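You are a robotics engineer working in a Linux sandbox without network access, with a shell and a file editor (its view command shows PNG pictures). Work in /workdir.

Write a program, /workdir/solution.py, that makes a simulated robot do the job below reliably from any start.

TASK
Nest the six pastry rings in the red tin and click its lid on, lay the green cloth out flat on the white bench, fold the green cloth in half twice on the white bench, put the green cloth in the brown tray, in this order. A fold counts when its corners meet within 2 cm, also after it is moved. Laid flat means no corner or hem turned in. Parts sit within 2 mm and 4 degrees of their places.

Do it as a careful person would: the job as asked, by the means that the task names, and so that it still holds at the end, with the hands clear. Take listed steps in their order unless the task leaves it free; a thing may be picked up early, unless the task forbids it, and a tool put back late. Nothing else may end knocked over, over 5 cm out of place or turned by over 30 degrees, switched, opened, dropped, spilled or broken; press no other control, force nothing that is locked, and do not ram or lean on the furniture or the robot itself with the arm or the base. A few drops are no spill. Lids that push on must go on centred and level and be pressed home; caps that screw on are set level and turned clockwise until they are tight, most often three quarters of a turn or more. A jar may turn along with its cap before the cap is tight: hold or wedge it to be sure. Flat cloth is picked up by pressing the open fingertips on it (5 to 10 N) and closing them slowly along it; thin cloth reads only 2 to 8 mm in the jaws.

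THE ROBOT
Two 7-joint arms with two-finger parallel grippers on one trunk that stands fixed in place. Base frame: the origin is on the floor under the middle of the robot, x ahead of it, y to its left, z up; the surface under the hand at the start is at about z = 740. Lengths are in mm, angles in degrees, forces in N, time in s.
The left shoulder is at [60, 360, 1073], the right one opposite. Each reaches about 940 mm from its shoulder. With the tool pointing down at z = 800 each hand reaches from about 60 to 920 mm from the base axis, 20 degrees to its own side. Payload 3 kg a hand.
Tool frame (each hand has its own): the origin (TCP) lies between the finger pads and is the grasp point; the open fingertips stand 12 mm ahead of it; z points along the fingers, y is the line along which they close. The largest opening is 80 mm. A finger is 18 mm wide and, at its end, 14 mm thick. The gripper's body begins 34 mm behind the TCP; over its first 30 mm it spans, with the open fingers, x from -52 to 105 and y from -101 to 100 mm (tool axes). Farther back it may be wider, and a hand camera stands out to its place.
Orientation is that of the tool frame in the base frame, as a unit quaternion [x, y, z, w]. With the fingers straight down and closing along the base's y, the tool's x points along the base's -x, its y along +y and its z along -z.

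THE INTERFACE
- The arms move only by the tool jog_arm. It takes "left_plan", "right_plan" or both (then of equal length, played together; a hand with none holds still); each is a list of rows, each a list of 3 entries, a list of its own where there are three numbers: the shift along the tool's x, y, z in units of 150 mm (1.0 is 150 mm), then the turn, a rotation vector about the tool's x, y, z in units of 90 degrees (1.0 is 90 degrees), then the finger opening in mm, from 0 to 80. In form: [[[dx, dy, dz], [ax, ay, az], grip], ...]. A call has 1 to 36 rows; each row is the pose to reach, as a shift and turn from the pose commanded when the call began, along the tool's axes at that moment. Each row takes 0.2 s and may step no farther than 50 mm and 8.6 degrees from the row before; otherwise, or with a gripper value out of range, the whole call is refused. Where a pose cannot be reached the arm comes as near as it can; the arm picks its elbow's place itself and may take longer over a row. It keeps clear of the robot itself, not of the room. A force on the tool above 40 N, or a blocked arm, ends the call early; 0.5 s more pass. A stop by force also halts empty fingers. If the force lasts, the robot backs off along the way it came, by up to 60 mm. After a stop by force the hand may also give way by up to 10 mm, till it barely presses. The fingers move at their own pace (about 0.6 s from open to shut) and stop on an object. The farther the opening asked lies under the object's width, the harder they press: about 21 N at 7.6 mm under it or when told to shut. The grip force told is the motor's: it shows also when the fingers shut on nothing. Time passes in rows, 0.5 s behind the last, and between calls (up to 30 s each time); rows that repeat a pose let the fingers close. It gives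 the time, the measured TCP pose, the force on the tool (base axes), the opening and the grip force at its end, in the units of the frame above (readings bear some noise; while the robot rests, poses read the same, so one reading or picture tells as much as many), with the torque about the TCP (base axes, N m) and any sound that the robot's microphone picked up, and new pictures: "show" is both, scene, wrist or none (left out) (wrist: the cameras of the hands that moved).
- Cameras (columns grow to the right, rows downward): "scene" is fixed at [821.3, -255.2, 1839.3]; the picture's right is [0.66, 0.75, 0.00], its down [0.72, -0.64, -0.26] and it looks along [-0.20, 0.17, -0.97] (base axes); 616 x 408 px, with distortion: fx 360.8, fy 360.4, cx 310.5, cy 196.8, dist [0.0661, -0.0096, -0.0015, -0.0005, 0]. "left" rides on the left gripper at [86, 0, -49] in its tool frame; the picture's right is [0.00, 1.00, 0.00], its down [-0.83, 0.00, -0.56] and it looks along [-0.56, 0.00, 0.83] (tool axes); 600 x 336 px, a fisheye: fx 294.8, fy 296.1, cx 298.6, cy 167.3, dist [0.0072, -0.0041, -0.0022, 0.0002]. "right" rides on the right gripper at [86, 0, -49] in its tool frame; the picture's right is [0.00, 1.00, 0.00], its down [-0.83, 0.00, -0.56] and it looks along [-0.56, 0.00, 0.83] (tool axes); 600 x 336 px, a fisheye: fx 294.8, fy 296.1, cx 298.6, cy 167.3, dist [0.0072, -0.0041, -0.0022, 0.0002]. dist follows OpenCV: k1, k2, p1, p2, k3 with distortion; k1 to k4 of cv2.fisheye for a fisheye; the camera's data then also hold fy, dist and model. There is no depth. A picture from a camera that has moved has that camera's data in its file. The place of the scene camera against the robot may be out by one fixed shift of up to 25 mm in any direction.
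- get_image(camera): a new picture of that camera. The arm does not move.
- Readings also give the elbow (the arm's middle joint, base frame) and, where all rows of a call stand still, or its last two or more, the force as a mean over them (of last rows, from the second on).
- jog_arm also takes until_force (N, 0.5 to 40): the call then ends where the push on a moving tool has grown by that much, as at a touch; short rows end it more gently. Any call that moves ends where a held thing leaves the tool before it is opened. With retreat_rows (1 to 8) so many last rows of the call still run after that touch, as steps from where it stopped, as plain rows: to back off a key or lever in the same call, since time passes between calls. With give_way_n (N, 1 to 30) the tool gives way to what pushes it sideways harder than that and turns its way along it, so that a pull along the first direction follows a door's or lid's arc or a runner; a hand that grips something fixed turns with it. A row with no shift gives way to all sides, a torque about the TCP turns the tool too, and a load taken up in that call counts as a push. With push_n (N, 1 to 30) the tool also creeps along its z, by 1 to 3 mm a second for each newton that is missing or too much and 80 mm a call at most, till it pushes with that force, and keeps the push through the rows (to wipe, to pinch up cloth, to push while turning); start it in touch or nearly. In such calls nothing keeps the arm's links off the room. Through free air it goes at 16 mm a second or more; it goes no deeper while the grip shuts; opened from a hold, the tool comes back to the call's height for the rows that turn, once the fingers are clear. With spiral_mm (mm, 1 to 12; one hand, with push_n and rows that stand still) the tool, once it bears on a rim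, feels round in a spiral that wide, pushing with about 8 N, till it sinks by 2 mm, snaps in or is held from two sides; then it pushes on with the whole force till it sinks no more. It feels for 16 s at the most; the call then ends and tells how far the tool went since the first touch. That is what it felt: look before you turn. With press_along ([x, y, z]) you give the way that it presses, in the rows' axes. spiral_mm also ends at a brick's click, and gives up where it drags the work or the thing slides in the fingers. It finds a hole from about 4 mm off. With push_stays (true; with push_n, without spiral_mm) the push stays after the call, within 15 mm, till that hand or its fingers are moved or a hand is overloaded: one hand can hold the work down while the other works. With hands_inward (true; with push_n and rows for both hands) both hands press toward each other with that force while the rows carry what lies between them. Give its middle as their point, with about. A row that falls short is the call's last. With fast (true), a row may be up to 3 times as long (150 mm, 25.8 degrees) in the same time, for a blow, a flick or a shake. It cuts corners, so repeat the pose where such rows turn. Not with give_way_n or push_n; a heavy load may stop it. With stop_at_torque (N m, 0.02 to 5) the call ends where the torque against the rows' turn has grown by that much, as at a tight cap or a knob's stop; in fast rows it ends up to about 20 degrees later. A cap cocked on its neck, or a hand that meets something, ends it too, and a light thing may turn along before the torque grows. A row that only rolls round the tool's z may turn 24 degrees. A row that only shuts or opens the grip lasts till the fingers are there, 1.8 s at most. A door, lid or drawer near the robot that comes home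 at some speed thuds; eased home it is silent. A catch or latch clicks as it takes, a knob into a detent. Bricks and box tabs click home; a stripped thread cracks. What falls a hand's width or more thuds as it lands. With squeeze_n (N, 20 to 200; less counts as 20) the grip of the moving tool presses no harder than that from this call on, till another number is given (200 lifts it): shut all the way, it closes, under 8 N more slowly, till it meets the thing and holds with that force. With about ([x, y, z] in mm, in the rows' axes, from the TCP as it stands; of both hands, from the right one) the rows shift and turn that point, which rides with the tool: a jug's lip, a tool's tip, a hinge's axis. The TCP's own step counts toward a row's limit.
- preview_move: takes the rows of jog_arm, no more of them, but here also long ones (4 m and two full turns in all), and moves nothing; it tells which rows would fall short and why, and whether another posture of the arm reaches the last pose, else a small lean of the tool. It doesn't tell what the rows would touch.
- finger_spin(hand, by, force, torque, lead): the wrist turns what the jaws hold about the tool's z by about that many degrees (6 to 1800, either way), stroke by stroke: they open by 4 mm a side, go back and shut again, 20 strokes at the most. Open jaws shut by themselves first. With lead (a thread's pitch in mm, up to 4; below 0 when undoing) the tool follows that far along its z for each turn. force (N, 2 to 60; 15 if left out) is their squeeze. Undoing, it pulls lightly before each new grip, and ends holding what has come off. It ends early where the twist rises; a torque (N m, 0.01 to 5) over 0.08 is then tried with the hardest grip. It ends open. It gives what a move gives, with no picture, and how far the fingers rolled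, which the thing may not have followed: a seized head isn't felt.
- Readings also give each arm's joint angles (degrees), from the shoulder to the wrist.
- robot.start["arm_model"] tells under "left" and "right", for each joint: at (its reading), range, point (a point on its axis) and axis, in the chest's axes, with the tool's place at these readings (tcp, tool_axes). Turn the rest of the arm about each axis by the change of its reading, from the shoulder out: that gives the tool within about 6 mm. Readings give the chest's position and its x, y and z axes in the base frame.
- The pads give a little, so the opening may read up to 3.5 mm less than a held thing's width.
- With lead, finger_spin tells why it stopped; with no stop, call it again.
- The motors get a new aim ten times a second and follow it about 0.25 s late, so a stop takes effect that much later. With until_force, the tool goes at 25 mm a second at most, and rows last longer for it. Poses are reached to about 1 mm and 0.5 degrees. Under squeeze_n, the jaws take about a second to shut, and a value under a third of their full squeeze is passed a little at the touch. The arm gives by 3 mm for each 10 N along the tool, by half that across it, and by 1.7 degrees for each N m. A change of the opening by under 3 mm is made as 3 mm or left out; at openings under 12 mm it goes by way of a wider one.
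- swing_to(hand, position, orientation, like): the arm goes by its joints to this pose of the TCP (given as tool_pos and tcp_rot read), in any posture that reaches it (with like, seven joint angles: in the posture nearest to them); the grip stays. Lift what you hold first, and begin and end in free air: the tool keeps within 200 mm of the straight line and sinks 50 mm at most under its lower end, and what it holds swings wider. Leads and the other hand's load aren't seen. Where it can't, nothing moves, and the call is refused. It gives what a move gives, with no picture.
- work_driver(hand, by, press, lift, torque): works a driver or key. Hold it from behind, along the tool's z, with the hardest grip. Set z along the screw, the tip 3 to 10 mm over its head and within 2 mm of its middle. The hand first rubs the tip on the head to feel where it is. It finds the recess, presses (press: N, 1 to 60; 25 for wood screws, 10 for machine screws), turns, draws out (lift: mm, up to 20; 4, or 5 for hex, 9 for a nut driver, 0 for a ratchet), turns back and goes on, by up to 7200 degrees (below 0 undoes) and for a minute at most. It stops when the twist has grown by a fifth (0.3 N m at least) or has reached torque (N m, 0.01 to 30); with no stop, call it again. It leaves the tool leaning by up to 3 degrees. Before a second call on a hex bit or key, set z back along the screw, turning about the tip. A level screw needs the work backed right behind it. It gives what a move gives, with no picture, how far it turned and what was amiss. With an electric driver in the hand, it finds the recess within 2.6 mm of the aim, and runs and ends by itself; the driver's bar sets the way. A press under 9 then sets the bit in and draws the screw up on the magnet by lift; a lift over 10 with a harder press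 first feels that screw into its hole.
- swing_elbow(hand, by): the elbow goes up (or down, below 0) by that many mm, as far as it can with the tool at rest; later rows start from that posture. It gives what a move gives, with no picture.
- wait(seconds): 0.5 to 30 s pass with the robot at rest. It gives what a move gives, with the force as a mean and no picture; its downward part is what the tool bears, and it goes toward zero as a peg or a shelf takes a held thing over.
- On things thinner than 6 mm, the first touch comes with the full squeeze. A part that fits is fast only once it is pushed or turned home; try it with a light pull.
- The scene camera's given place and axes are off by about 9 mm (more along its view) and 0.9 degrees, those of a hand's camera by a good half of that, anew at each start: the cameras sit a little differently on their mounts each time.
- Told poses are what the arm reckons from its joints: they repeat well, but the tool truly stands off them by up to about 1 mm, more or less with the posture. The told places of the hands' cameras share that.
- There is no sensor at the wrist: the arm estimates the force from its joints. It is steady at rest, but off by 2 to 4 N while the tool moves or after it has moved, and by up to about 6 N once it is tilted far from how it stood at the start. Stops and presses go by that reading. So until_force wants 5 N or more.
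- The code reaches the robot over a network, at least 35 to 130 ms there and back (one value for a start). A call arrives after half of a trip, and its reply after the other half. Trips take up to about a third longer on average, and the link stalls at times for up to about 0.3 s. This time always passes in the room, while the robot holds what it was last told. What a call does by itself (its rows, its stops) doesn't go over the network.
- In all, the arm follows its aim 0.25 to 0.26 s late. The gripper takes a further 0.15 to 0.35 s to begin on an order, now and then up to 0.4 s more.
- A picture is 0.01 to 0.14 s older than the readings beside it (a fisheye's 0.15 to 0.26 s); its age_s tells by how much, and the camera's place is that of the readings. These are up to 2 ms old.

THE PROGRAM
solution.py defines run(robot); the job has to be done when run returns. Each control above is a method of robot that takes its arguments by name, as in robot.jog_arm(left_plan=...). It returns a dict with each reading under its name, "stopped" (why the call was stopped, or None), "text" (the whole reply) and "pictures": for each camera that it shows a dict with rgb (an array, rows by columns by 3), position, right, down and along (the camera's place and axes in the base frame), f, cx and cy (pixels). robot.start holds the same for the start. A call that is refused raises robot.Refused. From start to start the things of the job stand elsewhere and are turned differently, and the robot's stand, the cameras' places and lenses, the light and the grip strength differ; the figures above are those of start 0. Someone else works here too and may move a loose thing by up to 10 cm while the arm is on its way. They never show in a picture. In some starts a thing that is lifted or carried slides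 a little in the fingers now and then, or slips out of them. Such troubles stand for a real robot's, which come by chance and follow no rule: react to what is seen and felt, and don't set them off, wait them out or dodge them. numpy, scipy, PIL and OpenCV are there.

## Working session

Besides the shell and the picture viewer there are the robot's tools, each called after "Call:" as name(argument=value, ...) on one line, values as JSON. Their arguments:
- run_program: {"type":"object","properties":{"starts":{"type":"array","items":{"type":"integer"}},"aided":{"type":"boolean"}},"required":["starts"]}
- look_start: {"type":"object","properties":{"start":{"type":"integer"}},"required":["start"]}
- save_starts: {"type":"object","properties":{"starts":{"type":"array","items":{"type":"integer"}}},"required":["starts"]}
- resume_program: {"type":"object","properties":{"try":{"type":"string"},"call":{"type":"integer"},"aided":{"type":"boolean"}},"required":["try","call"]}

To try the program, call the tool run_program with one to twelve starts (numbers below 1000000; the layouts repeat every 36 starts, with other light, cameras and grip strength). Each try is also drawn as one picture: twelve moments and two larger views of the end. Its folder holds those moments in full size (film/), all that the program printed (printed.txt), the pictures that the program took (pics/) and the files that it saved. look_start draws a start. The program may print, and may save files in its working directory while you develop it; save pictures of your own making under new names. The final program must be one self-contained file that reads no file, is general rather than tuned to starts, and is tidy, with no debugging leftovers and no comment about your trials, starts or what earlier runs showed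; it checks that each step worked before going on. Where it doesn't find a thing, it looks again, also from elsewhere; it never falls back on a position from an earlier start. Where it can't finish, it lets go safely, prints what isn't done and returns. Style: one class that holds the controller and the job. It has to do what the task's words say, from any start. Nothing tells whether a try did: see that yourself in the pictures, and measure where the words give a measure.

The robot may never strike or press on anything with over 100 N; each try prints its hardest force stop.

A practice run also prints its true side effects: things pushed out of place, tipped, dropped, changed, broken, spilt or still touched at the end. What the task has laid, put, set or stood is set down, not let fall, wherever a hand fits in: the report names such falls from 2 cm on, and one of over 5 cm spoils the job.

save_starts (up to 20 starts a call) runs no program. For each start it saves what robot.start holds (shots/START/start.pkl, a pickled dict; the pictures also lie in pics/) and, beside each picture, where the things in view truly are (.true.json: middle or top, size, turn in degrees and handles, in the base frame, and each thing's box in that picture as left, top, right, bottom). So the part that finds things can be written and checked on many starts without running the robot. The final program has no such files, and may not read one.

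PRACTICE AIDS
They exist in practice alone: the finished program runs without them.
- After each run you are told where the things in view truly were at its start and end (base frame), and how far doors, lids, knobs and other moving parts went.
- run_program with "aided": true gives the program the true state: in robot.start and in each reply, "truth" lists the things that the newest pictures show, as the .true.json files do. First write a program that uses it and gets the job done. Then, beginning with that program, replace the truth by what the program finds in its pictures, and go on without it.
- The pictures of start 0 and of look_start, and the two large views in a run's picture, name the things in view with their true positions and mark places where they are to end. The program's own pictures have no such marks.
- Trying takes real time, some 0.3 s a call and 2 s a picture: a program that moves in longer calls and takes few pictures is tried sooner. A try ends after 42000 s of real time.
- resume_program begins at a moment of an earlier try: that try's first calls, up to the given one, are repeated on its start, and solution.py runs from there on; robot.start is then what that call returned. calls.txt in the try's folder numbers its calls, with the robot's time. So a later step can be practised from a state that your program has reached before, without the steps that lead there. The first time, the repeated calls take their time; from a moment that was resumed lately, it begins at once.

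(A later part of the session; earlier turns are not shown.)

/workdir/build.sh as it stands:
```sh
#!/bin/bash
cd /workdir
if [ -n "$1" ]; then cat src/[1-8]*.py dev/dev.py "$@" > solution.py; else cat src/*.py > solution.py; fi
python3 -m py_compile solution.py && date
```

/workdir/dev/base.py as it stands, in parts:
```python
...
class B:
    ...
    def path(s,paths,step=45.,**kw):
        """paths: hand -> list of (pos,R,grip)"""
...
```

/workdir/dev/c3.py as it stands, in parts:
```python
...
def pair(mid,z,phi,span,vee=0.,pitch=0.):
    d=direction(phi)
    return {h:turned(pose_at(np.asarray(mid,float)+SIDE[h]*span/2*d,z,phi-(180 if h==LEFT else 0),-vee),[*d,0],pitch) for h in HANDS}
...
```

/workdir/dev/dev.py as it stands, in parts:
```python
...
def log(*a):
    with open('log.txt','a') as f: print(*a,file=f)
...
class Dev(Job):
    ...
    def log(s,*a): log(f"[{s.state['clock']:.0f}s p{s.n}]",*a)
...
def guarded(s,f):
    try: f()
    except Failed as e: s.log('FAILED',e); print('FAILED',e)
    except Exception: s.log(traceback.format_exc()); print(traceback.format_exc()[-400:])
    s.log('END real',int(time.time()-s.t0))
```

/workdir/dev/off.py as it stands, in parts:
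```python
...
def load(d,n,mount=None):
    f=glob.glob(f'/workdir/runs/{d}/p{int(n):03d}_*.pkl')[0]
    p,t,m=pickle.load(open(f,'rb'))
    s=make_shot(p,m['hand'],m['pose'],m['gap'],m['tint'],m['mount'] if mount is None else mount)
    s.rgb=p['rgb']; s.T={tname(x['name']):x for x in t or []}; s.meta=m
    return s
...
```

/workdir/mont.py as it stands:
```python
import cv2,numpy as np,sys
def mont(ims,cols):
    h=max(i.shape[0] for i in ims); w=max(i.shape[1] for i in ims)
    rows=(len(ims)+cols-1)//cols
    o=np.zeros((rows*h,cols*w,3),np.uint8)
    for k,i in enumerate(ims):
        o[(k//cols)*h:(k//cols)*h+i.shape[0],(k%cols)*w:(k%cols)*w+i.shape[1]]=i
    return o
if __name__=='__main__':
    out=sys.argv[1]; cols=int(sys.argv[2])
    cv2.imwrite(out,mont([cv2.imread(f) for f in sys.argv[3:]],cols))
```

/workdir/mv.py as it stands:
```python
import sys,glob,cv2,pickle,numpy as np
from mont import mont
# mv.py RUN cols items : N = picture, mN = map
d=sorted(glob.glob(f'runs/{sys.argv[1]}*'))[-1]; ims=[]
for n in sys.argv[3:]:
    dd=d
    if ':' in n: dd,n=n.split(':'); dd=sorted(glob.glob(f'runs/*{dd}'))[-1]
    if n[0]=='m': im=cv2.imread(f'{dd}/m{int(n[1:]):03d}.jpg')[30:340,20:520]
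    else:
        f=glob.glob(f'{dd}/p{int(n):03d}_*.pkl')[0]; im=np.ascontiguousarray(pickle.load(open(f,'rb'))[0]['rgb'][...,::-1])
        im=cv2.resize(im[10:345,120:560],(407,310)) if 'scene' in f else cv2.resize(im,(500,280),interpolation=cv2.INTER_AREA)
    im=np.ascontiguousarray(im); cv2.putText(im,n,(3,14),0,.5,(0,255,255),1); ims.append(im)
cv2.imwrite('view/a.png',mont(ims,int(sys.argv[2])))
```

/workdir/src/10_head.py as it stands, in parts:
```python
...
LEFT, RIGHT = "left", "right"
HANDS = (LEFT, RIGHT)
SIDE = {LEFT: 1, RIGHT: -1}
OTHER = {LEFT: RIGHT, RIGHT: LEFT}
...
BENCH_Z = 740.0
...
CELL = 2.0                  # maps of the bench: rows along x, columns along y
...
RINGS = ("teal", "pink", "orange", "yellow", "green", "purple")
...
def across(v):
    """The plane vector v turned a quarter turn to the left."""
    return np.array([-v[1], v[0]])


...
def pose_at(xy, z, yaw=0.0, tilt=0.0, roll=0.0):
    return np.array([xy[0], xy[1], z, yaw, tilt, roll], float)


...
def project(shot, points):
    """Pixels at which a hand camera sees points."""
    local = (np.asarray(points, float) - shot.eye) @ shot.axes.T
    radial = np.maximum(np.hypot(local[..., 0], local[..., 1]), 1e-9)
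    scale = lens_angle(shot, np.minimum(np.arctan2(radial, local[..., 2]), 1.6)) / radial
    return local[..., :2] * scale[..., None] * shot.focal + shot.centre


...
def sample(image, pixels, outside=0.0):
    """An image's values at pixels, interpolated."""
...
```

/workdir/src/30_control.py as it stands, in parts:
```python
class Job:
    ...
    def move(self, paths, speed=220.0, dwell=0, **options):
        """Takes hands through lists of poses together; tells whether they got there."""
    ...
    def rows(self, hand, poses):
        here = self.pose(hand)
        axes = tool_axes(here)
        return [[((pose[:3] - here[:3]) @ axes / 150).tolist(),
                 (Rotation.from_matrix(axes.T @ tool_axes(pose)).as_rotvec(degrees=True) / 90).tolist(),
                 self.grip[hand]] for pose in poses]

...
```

View /workdir/view/a.png

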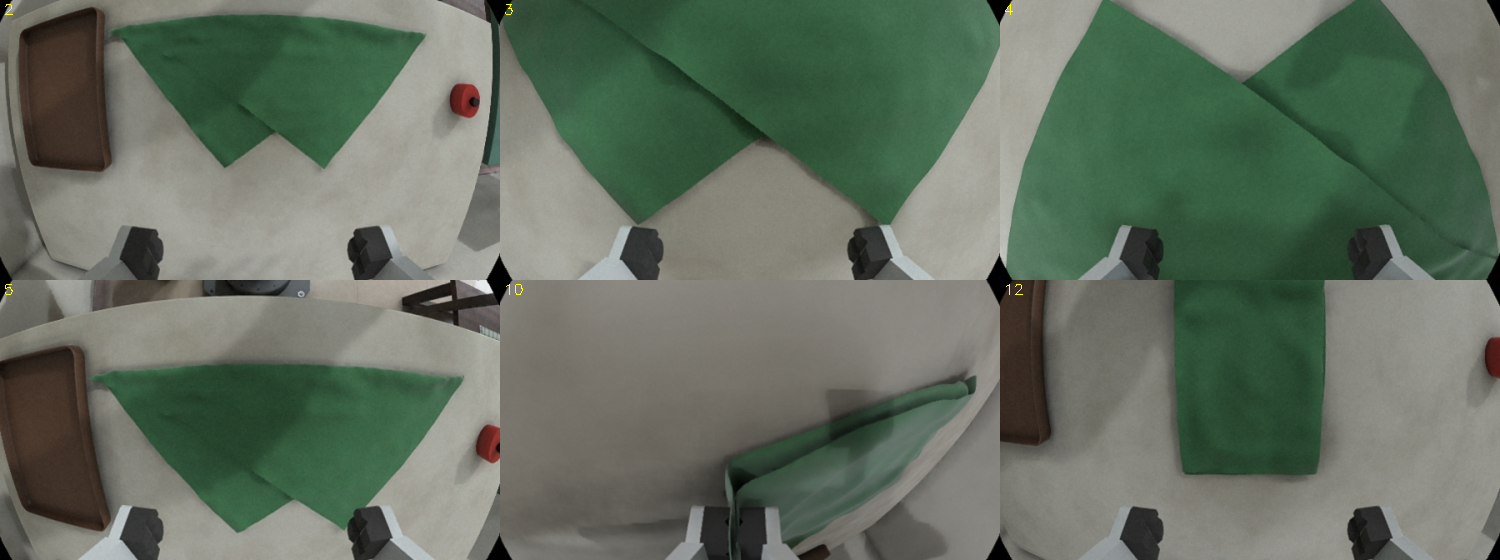

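```bash
cd /workdir
cat > dev/p1.py <<'E'
def prev(s,pairs):
    r=s.robot.preview_move(**{h+'_plan':s.rows(h,[p[h] for p in pairs]) for h in HANDS})
    return r
def exp(s):
    s.move({h:[pose_at([550,SIDE[h]*300],1000,-SIDE[h]*45)] for h in HANDS})
    first=True
    for name,phi in (('Lnear',180),('Lfar',0),('135',135),('45',45),('90',90)):
      for span in (145,218,318):
        for vee in (0,12):
          out=[]
          for mid in ([560,35],[560,-120],[660,35],[660,-120]):
            o=''
            for z in (756,860,1000):
                a=pair(mid,z,90,span+200,vee); b=pair(mid,z,phi,span+100,vee); c=pair(mid,z,phi,span,vee)
                b0=pair(mid,z,(90+phi)/2,span+150,vee)
                try: r=prev(s,[a,b0,b,c]); t=r['text']
                except robot_.Refused as e: t='REF '+str(e)
                if first: log(t,r.keys()); first=False
                o+='.' if 'short' not in t else ('C' if 'other arm' in t else 'S' if 'stretched' in t else '?')
                if o[-1]=='?': log(t[:300])
            out.append(o)
          log(name,span,vee,out)
def run(robot):
    global robot_; robot_=robot
    s=Dev(robot); guarded(s,lambda:exp(s))
E
./build.sh dev/cd.py dev/c3.py dev/p1.py
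```

```text
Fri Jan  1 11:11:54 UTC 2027
```

Call:
run_program(starts=[27], aided=true)

```text
start 27: the program ran to its end; ended at 48 s after 361 calls; force stops 0; side effects: none; picture: runs/027_start27/film.png
truly, at the start (base frame, mm): red tin middle [520.0, 266.0, 750.0], turned -20.0 degrees; purple pastry ring middle [623.0, 287.0, 755.0], turned 5.0 degrees; green pastry ring middle [376.0, 263.0, 755.0], turned -68.0 degrees; yellow pastry ring middle [446.0, 399.0, 755.0], turned -130.0 degrees; orange pastry ring middle [666.0, 416.0, 755.0], turned 42.0 degrees; pink pastry ring middle [537.0, 479.0, 755.0], turned 57.0 degrees; teal pastry ring middle [602.0, 146.0, 755.0], turned 48.0 degrees; red tin lid middle [747.0, 204.0, 764.0], turned -171.0 degrees; green cloth middle [585.0, -75.0, 760.0], its own corners [[497.0, 20.0, 741.0], [618.0, -23.0, 741.0], [642.0, -65.0, 760.0], [501.0, -171.0, 742.0]], 22% lying open; white bench top [660.0, -10.0, 740.0], turned -90.0 degrees; shift tray top [520.0, -410.0, 744.0], turned -90.0 degrees; brown tray middle [520.0, -410.0, 755.0], turned -90.0 degrees
truly, at the end (base frame, mm): red tin middle [520.0, 266.0, 750.0], turned -20.0 degrees; purple pastry ring middle [623.0, 287.0, 755.0], turned 5.0 degrees; green pastry ring middle [376.0, 263.0, 755.0], turned -68.0 degrees; yellow pastry ring middle [446.0, 399.0, 755.0], turned -130.0 degrees; orange pastry ring middle [666.0, 416.0, 755.0], turned 42.0 degrees; pink pastry ring middle [537.0, 479.0, 755.0], turned 57.0 degrees; teal pastry ring middle [602.0, 146.0, 755.0], turned 48.0 degrees; red tin lid middle [747.0, 204.0, 764.0], turned -171.0 degrees; green cloth middle [585.0, -75.0, 760.0], its own corners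 [[497.0, 20.0, 741.0], [618.0, -23.0, 741.0], [642.0, -65.0, 760.0], [501.0, -171.0, 742.0]], 22% lying open; white bench top [660.0, -10.0, 740.0], turned -90.0 degrees; shift tray top [520.0, -410.0, 744.0], turned -90.0 degrees; brown tray middle [520.0, -410.0, 755.0], turned -90.0 degrees
```

```bash
cd /workdir && cat runs/027_start27/log.txt | cut -c1-400
```

```text
left hand would fall short: row 4 (row 4: the arm would meet the other arm; short by 39.0 mm and 0.0 degrees; another posture of the arm reaches the last pose)
right hand would fall short: row 4 (row 4: the arm would meet the other arm; short by 37.0 mm and 0.0 degrees; another posture of the arm reaches the last pose) dict_keys(['stopped', 'text', 'left hand would fall short', 'right hand would fall short', 'truth', 'pictures'])
Lnear 145 0 ['CCC', 'CCC', 'CCC', 'CCC']
Lnear 145 12 ['..C', '..C', 'SSS', 'CCC']
Lnear 218 0 ['CCC', '.CC', 'SCS', 'CCC']
Lnear 218 12 ['S.S', '...', 'SSS', 'SSC']
Lnear 318 0 ['SSS', '...', 'SSS', 'CSC']
Lnear 318 12 ['SSS', '...', 'SSS', 'SSS']
Lfar 145 0 ['CCC', 'CCC', 'CC.', 'CCC']
Lfar 145 12 ['...', 'SSS', 'CCC', 'SSS']
Lfar 218 0 ['...', 'SSS', 'CCC', 'SSS']
Lfar 218 12 ['...', 'SSS', 'SSS', 'SSS']
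Lfar 318 0 ['...', 'SSS', 'SSS', 'SSS']
Lfar 318 12 ['SSS', 'SSS', 'SSS', 'SSS']
135 145 0 ['.CC', 'CCC', '.CC', 'CCC']
135 145 12 ['...', '...', '...', '...']
135 218 0 ['...', '...', '...', '...']
135 218 12 ['...', '...', '...', '...']
135 318 0 ['...', '...', '...', '...']
135 318 12 ['...', '...', 'S.S', '...']
45 145 0 ['...', '...', '...', '...']
45 145 12 ['...', '...', '...', 'S.S']
45 218 0 ['...', '...', '...', '..S']
45 218 12 ['...', '...', '...', 'SSS']
45 318 0 ['...', '...', '...', 'SSS']
45 318 12 ['...', '...', '...', 'SSS']
90 145 0 ['...', '...', '...', '...']
90 145 12 ['...', '...', '...', '...']
90 218 0 ['...', '...', '...', '...']
90 218 12 ['...', '...', '...', '...']
90 318 0 ['...', '...', '...', '...']
90 318 12 ['...', '...', '...', '...']
[2s p0] END real 140
```

```bash
cd /workdir
python3 - <<'E'
import json,glob
rows=[]
for s in range(36):
    T={}
    for f in glob.glob(f'shots/{s}/pics/*.true.json'):
        d=json.load(open(f)); d=d if isinstance(d,list) else d.get('things',d)
        for t in d: T[t['name']]=t
    if s==0: print(T['green cloth'],T['white bench'],T['brown tray'])
    b=T['white bench']; c=T['green cloth']; t=T['brown tray']
    g=lambda t:t.get('centre',t.get('middle',t.get('top')))
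    rows.append((g(b)[0],g(b)[1],s,[round(v) for v in (g(c)[0]-g(b)[0],g(c)[1]-g(b)[1])],c.get('lies_open'),[round(g(t)[0]-g(b)[0]),round(g(t)[1]-g(b)[1])]))
for r in sorted(rows): print(r)
E
for d in runs/014_*; do echo $d; grep -E "stretch|see_cloth|FAILED|END" $d/log.txt | cut -c1-200; done
```

```text
{'name': 'green cloth', 'centre': [783.0, -54.0, 759.0], 'corners': [[860.0, -207.0, 763.0], [807.0, 58.0, 746.0], [687.0, 66.0, 760.0], [685.0, -155.0, 741.0]], 'top_z': 806.0, 'own_corners': [[732.0, 77.0, 741.0], [824.0, 4.0, 741.0], [826.0, -106.0, 766.0], [685.0, -155.0, 741.0]], 'lies_open': 0.25, 'box': [25, 179, 139, 283]} {'name': 'white bench', 'top': [810.0, -10.0, 740.0], 'size': [1220.0, 680.0], 'yaw': -90.0} {'name': 'brown tray', 'centre': [670.0, -410.0, 755.0], 'size': [250.0, 320.0, 30.0], 'yaw': -90.0, 'tilt': 0, 'foot_top_z': [740.0, 770.0], 'box': [-33, 103, 23, 242]}
runs/014_start11
[347s p51] see_cloth right area 38 (545,-8 a101 b5 r1) (584,-137 a60 b9 r2) (817,-95 a94 b2 r1) (753,18 a87 b3 r3) (709,47 a92 b3 r4) (656,75 a118 b2 r6) (607,65 a162 b0 r6) (556,53 a98 b4 r4)
[377s p53] see_cloth left area 60 (457,-412 a123 b2 r1) (622,-430 a89 b3 r1) (656,66 a78 b4 r3) (523,-25 a99 b5 r1) (441,-336 a117 b3 r1)
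[411s p55] see_cloth right area 74 (459,84 a143 b15 r5) (556,-68 a90 b3 r0) (658,345 a118 b4 r1) (610,459 a93 b2 r1) (506,453 a109 b2 r2)
[432s p55] stretch 599 gaps 2.6 2.6 F [0.4, -3.3, 0.4] [-0.2, 1.5, 0.0]
[446s p57] see_cloth right area 82 (414,-262 a38 b13 r1) (682,118 a106 b2 r2) (427,323 a56 b7 r1)
[472s p57] stretch 500 gaps 2.6 0.0 F [0.0, -0.8, -1.3] [0.4, 0.6, 1.5]
[495s p61] see_cloth left area 38 (373,220 a95 b2 r1) (741,278 a30 b18 r1) (384,400 a116 b3 r1) (350,365 a130 b6 r3)
[495s p62] END real 1339
runs/014_start19
[344s p52] see_cloth right area 39 (469,-82 a120 b3 r4) (497,-150 a178 b0 r8) (489,-229 a112 b2 r2) (721,-116 a83 b5 r1) (672,-89 a144 b8 r5) (624,-53 a114 b6 r5) (450,-32 a119 b2 r4)
[370s p54] see_cloth left area 41 (472,-108 a117 b5 r2) (489,-234 a114 b4 r3) (719,-133 a96 b7 r4) (686,-92 a132 b9 r4) (625,-50 a81 b10 r5) (541,-1 a133 b4 r7) (495,2 a116 b5 r7) (452,-68 a132 b3 r2)
[390s p54] END real 755
runs/014_start2
[440s p70] see_cloth right area 44 (617,-96 a111 b3 r1) (659,-191 a87 b4 r1) (895,-195 a86 b2 r2) (890,-56 a102 b4 r1) (677,5 a147 b5 r4) (601,-45 a116 b1 r1)
[454s p70]   ! right hand out of reach, approached as far as the arm can: row 2 (row 2: the arm is stretched; short by 0.0 mm and 0.0 degrees)
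[454s p70] END real 711
runs/014_start27
[307s p46] see_cloth right area 40 (467,-44 a107 b5 r1) (500,-170 a87 b3 r2) (532,-212 a136 b3 r1) (698,-28 a94 b3 r1) (638,4 a109 b3 r7) (464,10 a93 b2 r3)
[335s p48] see_cloth left area 53 (468,-360 a115 b2 r1) (581,-370 a97 b1 r1) (612,-160 a104 b7 r6) (527,64 a80 b5 r1)
[369s p50] see_cloth right area 61 (547,-62 a87 b4 r1) (595,461 a97 b1 r1) (507,464 a94 b4 r1)
[390s p50] stretch 599 gaps 2.6 2.9 F [-1.1, -3.1, -0.1] [0.3, 2.6, -0.4]
[405s p52] see_cloth right area 101 (408,-279 a37 b4 r2) (672,-54 a93 b3 r0) (675,131 a88 b3 r1) (411,326 a60 b9 r3)
[428s p52] stretch 500 gaps 2.4 0.7 F [-0.7, 0.8, -1.0] [0.8, 0.8, -0.2]
[446s p56] see_cloth left area 67 (405,-63 a43 b9 r1) (733,295 a39 b8 r2) (410,395 a96 b2 r1)
[446s p57] END real 1298
runs/014_start33
[308s p50] see_cloth right area 35 (533,-68 a94 b4 r2) (544,-161 a93 b5 r4) (566,-203 a131 b3 r3) (747,-219 a109 b5 r4) (753,-106 a98 b5 r2) (710,-101 a98 b5 r6) (702,-56 a73 b7 r2) (612,6 a129 b4 r5)
[322s p50] END real 594
runs/014_start4
[271s p42] see_cloth right area 37 (578,-100 a99 b6 r2) (772,-116 a77 b5 r1) (739,24 a104 b4 r4) (678,53 a76 b10 r7) (628,98 a127 b6 r6) (513,83 a118 b3 r1)
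[287s p42] END real 494Traceback (most recent call last):
  File "<stdin>", line 9, in <module>
KeyError: 'brown tray'
```

```bash
cd /workdir && python3 - <<'E'
import json,glob
rows=[]
for s in range(36):
    T={}
    for f in glob.glob(f'shots/{s}/pics/*.true.json'):
        d=json.load(open(f)); d=d if isinstance(d,list) else d.get('things',d)
        for t in d: T[t['name']]=t
    b=T['white bench']; c=T['green cloth']
    g=lambda t:t.get('centre',t.get('middle',t.get('top')))
    rows.append((int(g(b)[0]),int(g(b)[1]),s,round(g(c)[0]-g(b)[0]),round(g(c)[1]-g(b)[1]),c.get('lies_open'),int(c['top_z'])))
print('; '.join(' '.join(map(str,r)) for r in sorted(rows)))
E
for n in 2 33 4 19; do echo == $n; tail -12 runs/014_start$n/log.txt | cut -c1-220 | tail -9; done; python3 mv.py 014_start11 3 m51 m53 m55 m57 014_start27:m48 014_start27:m50
```

```text
560 -110 8 -104 -10 0.26 803; 610 -60 13 -87 7 0.2 817; 610 -60 18 -110 -45 0.22 816; 610 -60 23 -65 -55 0.25 824; 610 -60 26 -108 -96 0.23 813; 610 40 29 -121 -37 0.2 827; 660 -110 15 -52 -20 0.25 814; 660 -110 16 -125 -6 0.22 818; 660 -110 20 -44 -45 0.21 821; 660 -110 22 -70 -83 0.25 807; 660 -60 3 -36 -39 0.3 814; 660 -10 1 -14 -30 0.22 809; 660 -10 4 -30 2 0.21 808; 660 -10 5 -110 -29 0.26 805; 660 -10 17 -114 -61 0.22 816; 660 -10 25 -48 -29 0.25 811; 660 -10 27 -75 -65 0.22 808; 660 -10 31 -103 -44 0.23 810; 710 -110 32 -47 -6 0.26 811; 710 -60 10 -34 -67 0.24 817; 710 -60 19 -147 -51 0.22 811; 710 -60 24 -49 -70 0.27 812; 710 -60 33 -77 -54 0.2 824; 710 -10 6 -99 -39 0.21 812; 710 -10 11 -50 -23 0.22 803; 710 -10 28 -20 -13 0.25 801; 760 -110 7 -32 -21 0.23 809; 760 -110 21 -111 -2 0.21 819; 760 -110 30 -58 -34 0.2 826; 760 -10 9 -61 -42 0.22 809; 760 -10 12 -63 -76 0.26 808; 760 -10 14 -121 -101 0.24 813; 760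 -10 35 -41 -35 0.25 806; 810 -60 2 -69 -42 0.25 814; 810 -60 34 -162 -56 0.22 805; 810 -10 0 -27 -44 0.25 806
== 2
                 ~~~~~~~~~~~~~~~~~~^^^^^^^^^^^^^^^^^^^^^^^^^^^^^^^^^^^^^^^^^^^^^^^^^^^^^^^^^^^^^^^
           ~~~~~~~~~~~~^^
Refused: row 5 steps farther than a row can; nothing moved

[454s p70] END real 711
== 33
                 ~~~~~~~~~~~~~~~~~~^^^^^^^^^^^^^^^^^^^^^^^^^^^^^^^^^^^^^^^^^^^^^^^^^^^^^^^^^^^^^^^
           ~~~~~~~~~~~~^^
Refused: row 1 steps farther than a row can; nothing moved

[322s p50] END real 594
== 4
                 ~~~~~~~~~~~~~~~~~~^^^^^^^^^^^^^^^^^^^^^^^^^^^^^^^^^^^^^^^^^^^^^^^^^^^^^^^^^^^^^^^
           ~~~~~~~~~~~~^^
Refused: row 4 steps farther than a row can; nothing moved

[287s p42] END real 494
== 19
                 ~~~~~~~~~~~~~~~~~~^^^^^^^^^^^^^^^^^^^^^^^^^^^^^^^^^^^^^^^^^^^^^^^^^^^^^^^^^^^^^^^
           ~~~~~~~~~~~~^^
Refused: row 1 steps farther than a row can; nothing moved

[390s p54] END real 755
```

View /workdir/view/a.png

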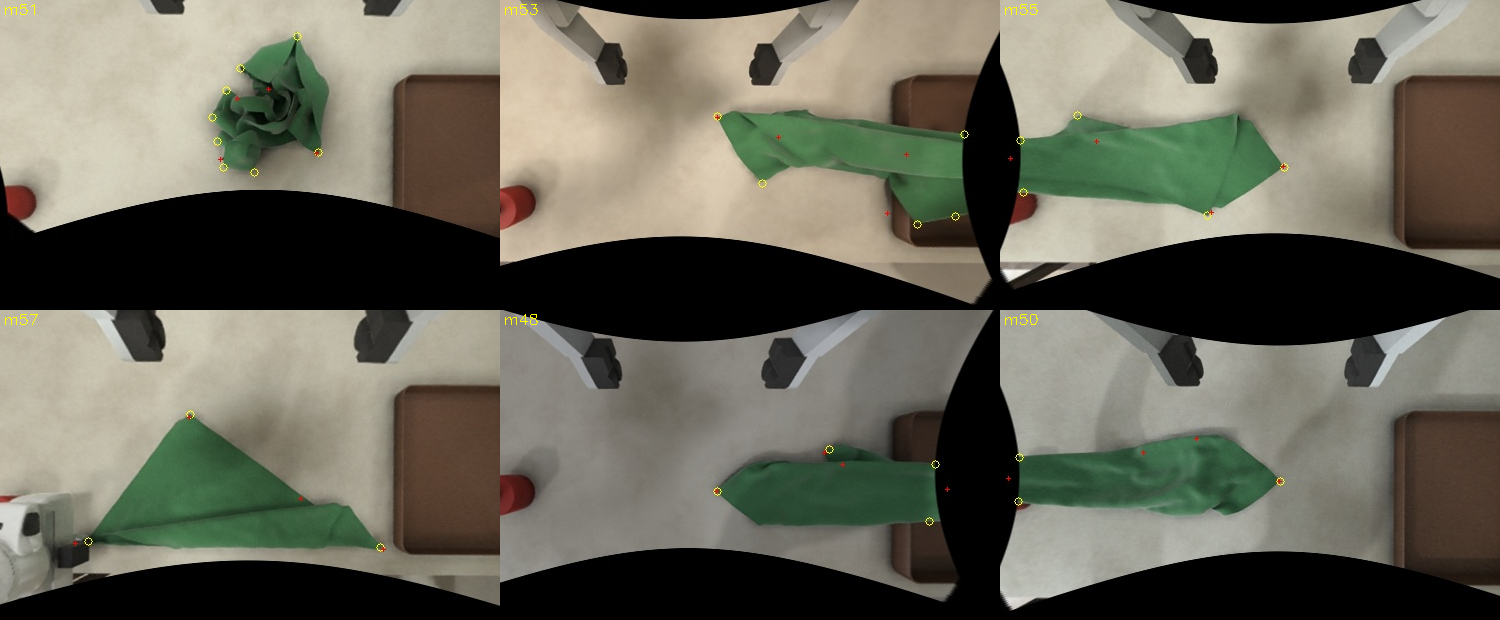

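```bash
cd /workdir && for n in 2 33 4 19; do echo == $n; grep -A1 "solution.py" runs/014_start$n/log.txt | grep -v "^--" | grep -v File | cut -c1-170; tail -3 runs/014_start$n/calls.txt | cut -c1-300; done; diff <(sed -n '/def move/,/def rows/p' runs/014_start2/solution.py) <(sed -n '/def move/,/def rows/p' src/30_control.py)
```

```text
== 2
    try: f()
    s=Dev(robot); guarded(s,lambda:(rings(s),flatten(s)))
    s.take_tail(LEFT,s.trail(RIGHT))
    try: r=f(s,*a,**k)
    self.go(hand, self.lean(hand, here[:2], 860, here[3]),
    return self.move({hand: poses}, **options)
    self.jog({hand: self.rows(hand, rows) for hand, rows in chunk.items()}, **options)
    super().jog(plans,**o)
    self.state = self.robot.jog_arm(**{h + "_plan": rows for h, rows in plans.items()}, **options)
291 447.7 s jog_arm
292 451.6 s jog_arm
293 453.7 s jog_arm
== 33
    try: f()
    s=Dev(robot); guarded(s,lambda:(rings(s),flatten(s)))
    s.take_tail(LEFT,s.trail(RIGHT))
    try: r=f(s,*a,**k)
    self.go(hand, self.lean(hand, here[:2], 860, here[3]),
    return self.move({hand: poses}, **options)
    self.jog({hand: self.rows(hand, rows) for hand, rows in chunk.items()}, **options)
    super().jog(plans,**o)
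    self.state = self.robot.jog_arm(**{h + "_plan": rows for h, rows in plans.items()}, **options)
211 310.9 s jog_arm
212 314.9 s jog_arm
213 321.8 s jog_arm
== 4
    try: f()
    s=Dev(robot); guarded(s,lambda:(rings(s),flatten(s)))
    s.take_tail(LEFT,s.trail(RIGHT))
    try: r=f(s,*a,**k)
    self.go(hand, self.lean(hand, here[:2], 860, here[3]),
    return self.move({hand: poses}, **options)
    self.jog({hand: self.rows(hand, rows) for hand, rows in chunk.items()}, **options)
    super().jog(plans,**o)
    self.state = self.robot.jog_arm(**{h + "_plan": rows for h, rows in plans.items()}, **options)
184 275.8 s jog_arm
185 279.8 s jog_arm
186 287.0 s jog_arm
== 19
    try: f()
    s=Dev(robot); guarded(s,lambda:(rings(s),flatten(s)))
    s.take_tail(RIGHT,s.trail(LEFT))
    try: r=f(s,*a,**k)
    self.go(hand, self.lean(hand, here[:2], 860, here[3]),
    return self.move({hand: poses}, **options)
    self.jog({hand: self.rows(hand, rows) for hand, rows in chunk.items()}, **options)
    super().jog(plans,**o)
    self.state = self.robot.jog_arm(**{h + "_plan": rows for h, rows in plans.items()}, **options)
249 386.4 s jog_arm
250 387.8 s jog_arm
251 390.3 s jog_arm
6c6
<             count = int(np.ceil(max(max(np.linalg.norm(step[:3]) / (0.2 * speed),
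---
>             count = int(np.ceil(max(max(np.linalg.norm(step[:3]) / min(0.2 * speed, 48),
```

```bash
cd /workdir && cat > dev/p1.py <<'E'
def prev(s,pairs):
    return s.robot.preview_move(**{h+'_plan':s.rows(h,[p[h] for p in pairs]) for h in HANDS})
def pr(mid,z,line,span,far=0,near=0):
    P=pair(mid,z,line,span)
    f=LEFT if line<90 else RIGHT
    P[f][4]=far; P[OTHER[f]][4]=near
    return P
def exp(s):
    s.move({h:[pose_at([550,SIDE[h]*300],1000,-SIDE[h]*45)] for h in HANDS})
    for line in (20,30,40,150,140):
        for far,near in ((0,0),(0,-10),(0,-18),(-8,-18)):
          out=[]
          for x in (560,620,680):
            for y in (0,70,140):
              o=''
              for z in (756,840):
                mid=[x,y]; span=143
                t=prev(s,[pr(mid,z,90,350),pr(mid,z,(90+line)/2,260,far,near),pr(mid,z,line,200,far,near),pr(mid,z,line,span,far,near)])['text']
                o+='.' if 'short' not in t else ('C' if 'other arm' in t else 'S' if 'stretched' in t else '?')
              out.append(o)
            out.append('|')
          log(line,far,near,' '.join(out))
def run(robot):
    s=Dev(robot); guarded(s,lambda:exp(s))
E
./build.sh dev/cd.py dev/c3.py dev/p1.py; cat dev/off.py
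```

```text
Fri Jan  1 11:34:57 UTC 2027
import pickle,glob,sys,os
exec(open('/workdir/src/10_head.py').read())
for _f in sorted(glob.glob('/workdir/src/2*.py')): exec(open(_f).read())
sys.path.insert(0,'/workdir')
from mont import mont
np.set_printoptions(precision=2, suppress=True, linewidth=200)
def tname(n): return n.replace(' pastry ring','').replace('red tin lid','lid').replace('red tin','tin').replace('green cloth','cloth')
def load(d,n,mount=None):
    f=glob.glob(f'/workdir/runs/{d}/p{int(n):03d}_*.pkl')[0]
    p,t,m=pickle.load(open(f,'rb'))
    s=make_shot(p,m['hand'],m['pose'],m['gap'],m['tint'],m['mount'] if mount is None else mount)
    s.rgb=p['rgb']; s.T={tname(x['name']):x for x in t or []}; s.meta=m
    return s
def big(s,k=3): return cv2.resize(cv2.cvtColor(s.rgb,cv2.COLOR_RGB2BGR),None,fx=k,fy=k,interpolation=cv2.INTER_CUBIC)
def dots(im,px,c,k=3,r=2):
    for p in np.reshape(px,(-1,2)): cv2.circle(im,tuple(int(round(v)) for v in (p+.5)*k-.5),r,c,-1)
```

Call:
run_program(starts=[27], aided=true)

```text
start 27: the program ran to its end; ended at 48 s after 361 calls; force stops 0; side effects: none; picture: runs/028_start27/film.png
truly, at the start (base frame, mm): red tin middle [520.0, 266.0, 750.0], turned -20.0 degrees; purple pastry ring middle [623.0, 287.0, 755.0], turned 5.0 degrees; green pastry ring middle [376.0, 263.0, 755.0], turned -68.0 degrees; yellow pastry ring middle [446.0, 399.0, 755.0], turned -130.0 degrees; orange pastry ring middle [666.0, 416.0, 755.0], turned 42.0 degrees; pink pastry ring middle [537.0, 479.0, 755.0], turned 57.0 degrees; teal pastry ring middle [602.0, 146.0, 755.0], turned 48.0 degrees; red tin lid middle [747.0, 204.0, 764.0], turned -171.0 degrees; green cloth middle [585.0, -75.0, 760.0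], its own corners [[497.0, 20.0, 741.0], [618.0, -23.0, 741.0], [642.0, -65.0, 760.0], [501.0, -171.0, 742.0]], 22% lying open; white bench top [660.0, -10.0, 740.0], turned -90.0 degrees; shift tray top [520.0, -410.0, 744.0], turned -90.0 degrees; brown tray middle [520.0, -410.0, 755.0], turned -90.0 degrees
truly, at the end (base frame, mm): red tin middle [520.0, 266.0, 750.0], turned -20.0 degrees; purple pastry ring middle [623.0, 287.0, 755.0], turned 5.0 degrees; green pastry ring middle [376.0, 263.0, 755.0], turned -68.0 degrees; yellow pastry ring middle [446.0, 399.0, 755.0], turned -130.0 degrees; orange pastry ring middle [666.0, 416.0, 755.0], turned 42.0 degrees; pink pastry ring middle [537.0, 479.0, 755.0], turned 57.0 degrees; teal pastry ring middle [602.0, 146.0, 755.0], turned 48.0 degrees; red tin lid middle [747.0, 204.0, 764.0], turned -171.0 degrees; green cloth middle [585.0, -75.0, 760.0], its own corners [[497.0, 20.0, 741.0], [618.0, -23.0, 741.0], [642.0, -65.0, 760.0], [501.0, -171.0, 742.0]], 22% lying open; white bench top [660.0, -10.0, 740.0], turned -90.0 degrees; shift tray top [520.0, -410.0, 744.0], turned -90.0 degrees; brown tray middle [520.0, -410.0, 755.0], turned -90.0 degrees
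```

```bash
cd /workdir && cat runs/028_start27/log.txt | cut -c1-200
```

```text
20 0 0 .. C. .C | CC CC CC | CC CC CC |
20 0 -10 .. .. .. | .. .. .. | CC C. .. |
20 0 -18 .. .. .. | .. .. .. | .. .. .. |
20 -8 -18 .. .. .. | .. .. .. | S. .. .. |
30 0 0 .. .. .. | .. .. C. | CC CC CC |
30 0 -10 .. .. .. | .. .. .. | .. .. .. |
30 0 -18 .. .. .. | .. .. .. | .. .. .. |
30 -8 -18 .. .. .. | .. .. .. | .. .. .. |
40 0 0 .. .. .. | .. .. .. | .. .. .. |
40 0 -10 .. .. .. | .. .. .. | .. .. .. |
40 0 -18 .. .. .. | .. .. .. | .. .. .. |
40 -8 -18 .. .. .. | .. .. .. | .. .. .. |
150 0 0 CC CC CC | CC CC CC | CC CC SS |
150 0 -10 .C .. .. | C. .C .. | CC S. SS |
150 0 -18 .. .. .. | .. .. .. | .. S. SS |
150 -8 -18 .. .. .. | .. .. .. | .. SS SS |
140 0 0 CC .C .. | CC .C CC | CC CC SS |
140 0 -10 .. .. .. | .. .. .. | .C .. SS |
140 0 -18 .. .. .. | .. .. .. | .. .. SS |
140 -8 -18 .. .. .. | .. .. .. | .. .. SS |
[2s p0] END real 136
```

```bash
cd /workdir
cat > dev/t12.py <<'E'
exec(open('/workdir/dev/off.py').read())
def bench_edge(shots, start, outward):
    steps = np.arange(0, 520, CELL)
    xy = start + steps[:, None, None] * outward + np.arange(-150, 151, 10)[:, None] * across(outward)
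    points = np.dstack([xy, np.full(xy.shape[:2], BENCH_Z)])
    strength = np.zeros(len(steps) - 6)
    for shot in shots:
        pixels = project(shot, points)
        grey, chroma, seen = (sample(image, pixels) for image in (shot.grey, shot.chroma, shot.visible))
        change = (np.abs(grey[6:] - grey[:-6]) + np.abs(chroma[6:] - chroma[:-6])) / (grey[:-6] + 10)
        strength = np.maximum(strength, np.median(change * (seen[6:] * seen[:-6] > 0.9), axis=1))
    return steps[3:-3],strength
for d in sorted(glob.glob('/workdir/runs/0[01][049]_start*')):
    d=os.path.basename(d)
    fs=sorted(glob.glob(f'/workdir/runs/{d}/p00[1-4]_left.pkl'))[:2]
    if len(fs)<2 or int(d[:3]) not in (9,10,14): continue
    sh=[load(d,int(os.path.basename(f)[1:4])) for f in fs]
    T={**sh[0].T,**sh[1].T}; b=T['white bench']['top']
    m=np.mean([T[n]['centre'][:2] for n in RINGS if n in T],axis=0)
    o=f'{d:12s}'
    for ax,out,true in ((0,np.array([-1.,0]),b[0]-340),(1,np.array([0,1.]),b[1]+610)):
        st,S=bench_edge(sh,m,out); pos=m[ax]+out[ax]*st
        ins=(pos-true)*out[ax]<-14; at=abs(pos-true)<=14
        k=np.argmax(S*at)
        o+=f' | true {true:.0f} err {pos[k]-true:4.0f} peak {S[k]:.2f} inside {S[ins].max():.3f} beyond {S[~ins&~at].max():.2f}'
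    print(o)
E
python3 dev/t12.py
```

```text
009_start0   | true 470 err   -8 peak 0.48 inside 0.113 beyond 0.18 | true 600 err   10 peak 0.85 inside 0.104 beyond 1.24
009_start1   | true 320 err  -11 peak 0.21 inside 0.055 beyond 0.11 | true 600 err   12 peak 0.42 inside 0.091 beyond 1.33
009_start13  | true 270 err   -7 peak 0.46 inside 0.042 beyond 0.12 | true 550 err    6 peak 0.70 inside 0.048 beyond 1.48
009_start14  | true 420 err  -11 peak 0.40 inside 0.058 beyond 0.38 | true 600 err   13 peak 1.11 inside 0.042 beyond 1.47
009_start18  | true 270 err   -7 peak 0.53 inside 0.075 beyond 0.35 | true 550 err  -14 peak 0.02 inside 0.045 beyond 1.60
009_start21  | true 420 err  -12 peak 0.27 inside 0.031 beyond 0.21 | true 500 err   10 peak 0.71 inside 0.050 beyond 1.61
009_start25  | true 320 err  -11 peak 0.26 inside 0.060 beyond 0.22 | true 600 err   13 peak 0.57 inside 0.034 beyond 1.49
009_start26  | true 270 err   -8 peak 0.32 inside 0.179 beyond 0.22 | true 550 err   10 peak 0.76 inside 0.052 beyond 1.43
009_start29  | true 270 err   -7 peak 0.17 inside 0.051 beyond 0.04 | true 650 err   13 peak 0.79 inside 0.062 beyond 1.31
009_start34  | true 470 err   -7 peak 0.40 inside 0.100 beyond 0.25 | true 550 err    6 peak 0.70 inside 0.046 beyond 1.35
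009_start6   | true 370 err  -12 peak 0.28 inside 0.132 beyond 0.10 | true 600 err   13 peak 0.85 inside 0.031 beyond 1.57
009_start9   | true 420 err  -12 peak 0.22 inside 0.084 beyond 0.08 | true 600 err   13 peak 0.04 inside 0.033 beyond 1.37
010_start0   | true 470 err   -8 peak 0.49 inside 0.136 beyond 0.19 | true 600 err    8 peak 0.85 inside 0.113 beyond 1.28
010_start14  | true 420 err  -11 peak 0.40 inside 0.054 beyond 0.39 | true 600 err   13 peak 1.08 inside 0.041 beyond 1.45
010_start21  | true 420 err  -12 peak 0.27 inside 0.031 beyond 0.21 | true 500 err    6 peak 0.71 inside 0.050 beyond 1.63
010_start6   | true 370 err  -12 peak 0.30 inside 0.157 beyond 0.10 | true 600 err   13 peak 0.85 inside 0.032 beyond 1.54
010_start9   | true 420 err  -12 peak 0.23 inside 0.075 beyond 0.08 | true 600 err   13 peak 0.03 inside 0.032 beyond 1.36
014_start11  | true 370 err   -9 peak 0.28 inside 0.049 beyond 0.08 | true 600 err    2 peak 0.83 inside 0.037 beyond 1.39
014_start19  | true 370 err   -4 peak 0.41 inside 0.063 beyond 0.11 | true 550 err   13 peak 0.78 inside 0.062 beyond 1.58
014_start2   | true 470 err  -13 peak 0.35 inside 0.036 beyond 0.35 | true 550 err   -3 peak 0.68 inside 0.128 beyond 1.51
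014_start27  | true 320 err  -10 peak 0.30 inside 0.075 beyond 0.31 | true 600 err    6 peak 0.83 inside 0.039 beyond 1.32
014_start33  | true 370 err  -13 peak 0.44 inside 0.045 beyond 0.41 | true 550 err    5 peak 0.76 inside 0.091 beyond 1.44
014_start4   | true 320 err   -3 peak 0.18 inside 0.036 beyond 0.06 | true 600 err    4 peak 0.84 inside 0.037 beyond 1.58
```

```bash
cd /workdir && python3 - <<'E'
s=open('dev/t12.py').read()
s=s.replace("""        k=np.argmax(S*at)
        o+=f' | true {true:.0f} err {pos[k]-true:4.0f} peak {S[k]:.2f} inside {S[ins].max():.3f} beyond {S[~ins&~at].max():.2f}'""","""        k=np.argmax(S>min(.7*S.max(),.3))
        o+=f' {(pos[k]-true)*out[ax]:4.0f}'""").replace("    print(o)","    print(o,end=';')")
open('dev/t12.py','w').write(s)
E
python3 dev/t12.py; python3 mv.py 010_start9 2 2 3 009_start18:2 009_start18:3 2>&1 | tail -1; ls runs/009_start18 | head -8
```

```text
009_start0      6   -0;009_start1      5   12;009_start13     1    2;009_start14     9   -9;009_start18     5   18;009_start21     6    2;009_start25     7   11;009_start26     6    6;009_start29     3    9;009_start34     5    0;009_start6      6    5;009_start9      6   17;010_start0      6   -0;010_start14     9   -9;010_start21     6    2;010_start6      6    5;010_start9      6   17;014_start11     3   -8;014_start19     2    7;014_start2     11  -11;014_start27     8   -2;014_start33     9    1;014_start4     -3   -8;calls.txt
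film
film.png
log.txt
p001_left.pkl
p002_left.pkl
p003_left.pkl
p004_left.pkl
```

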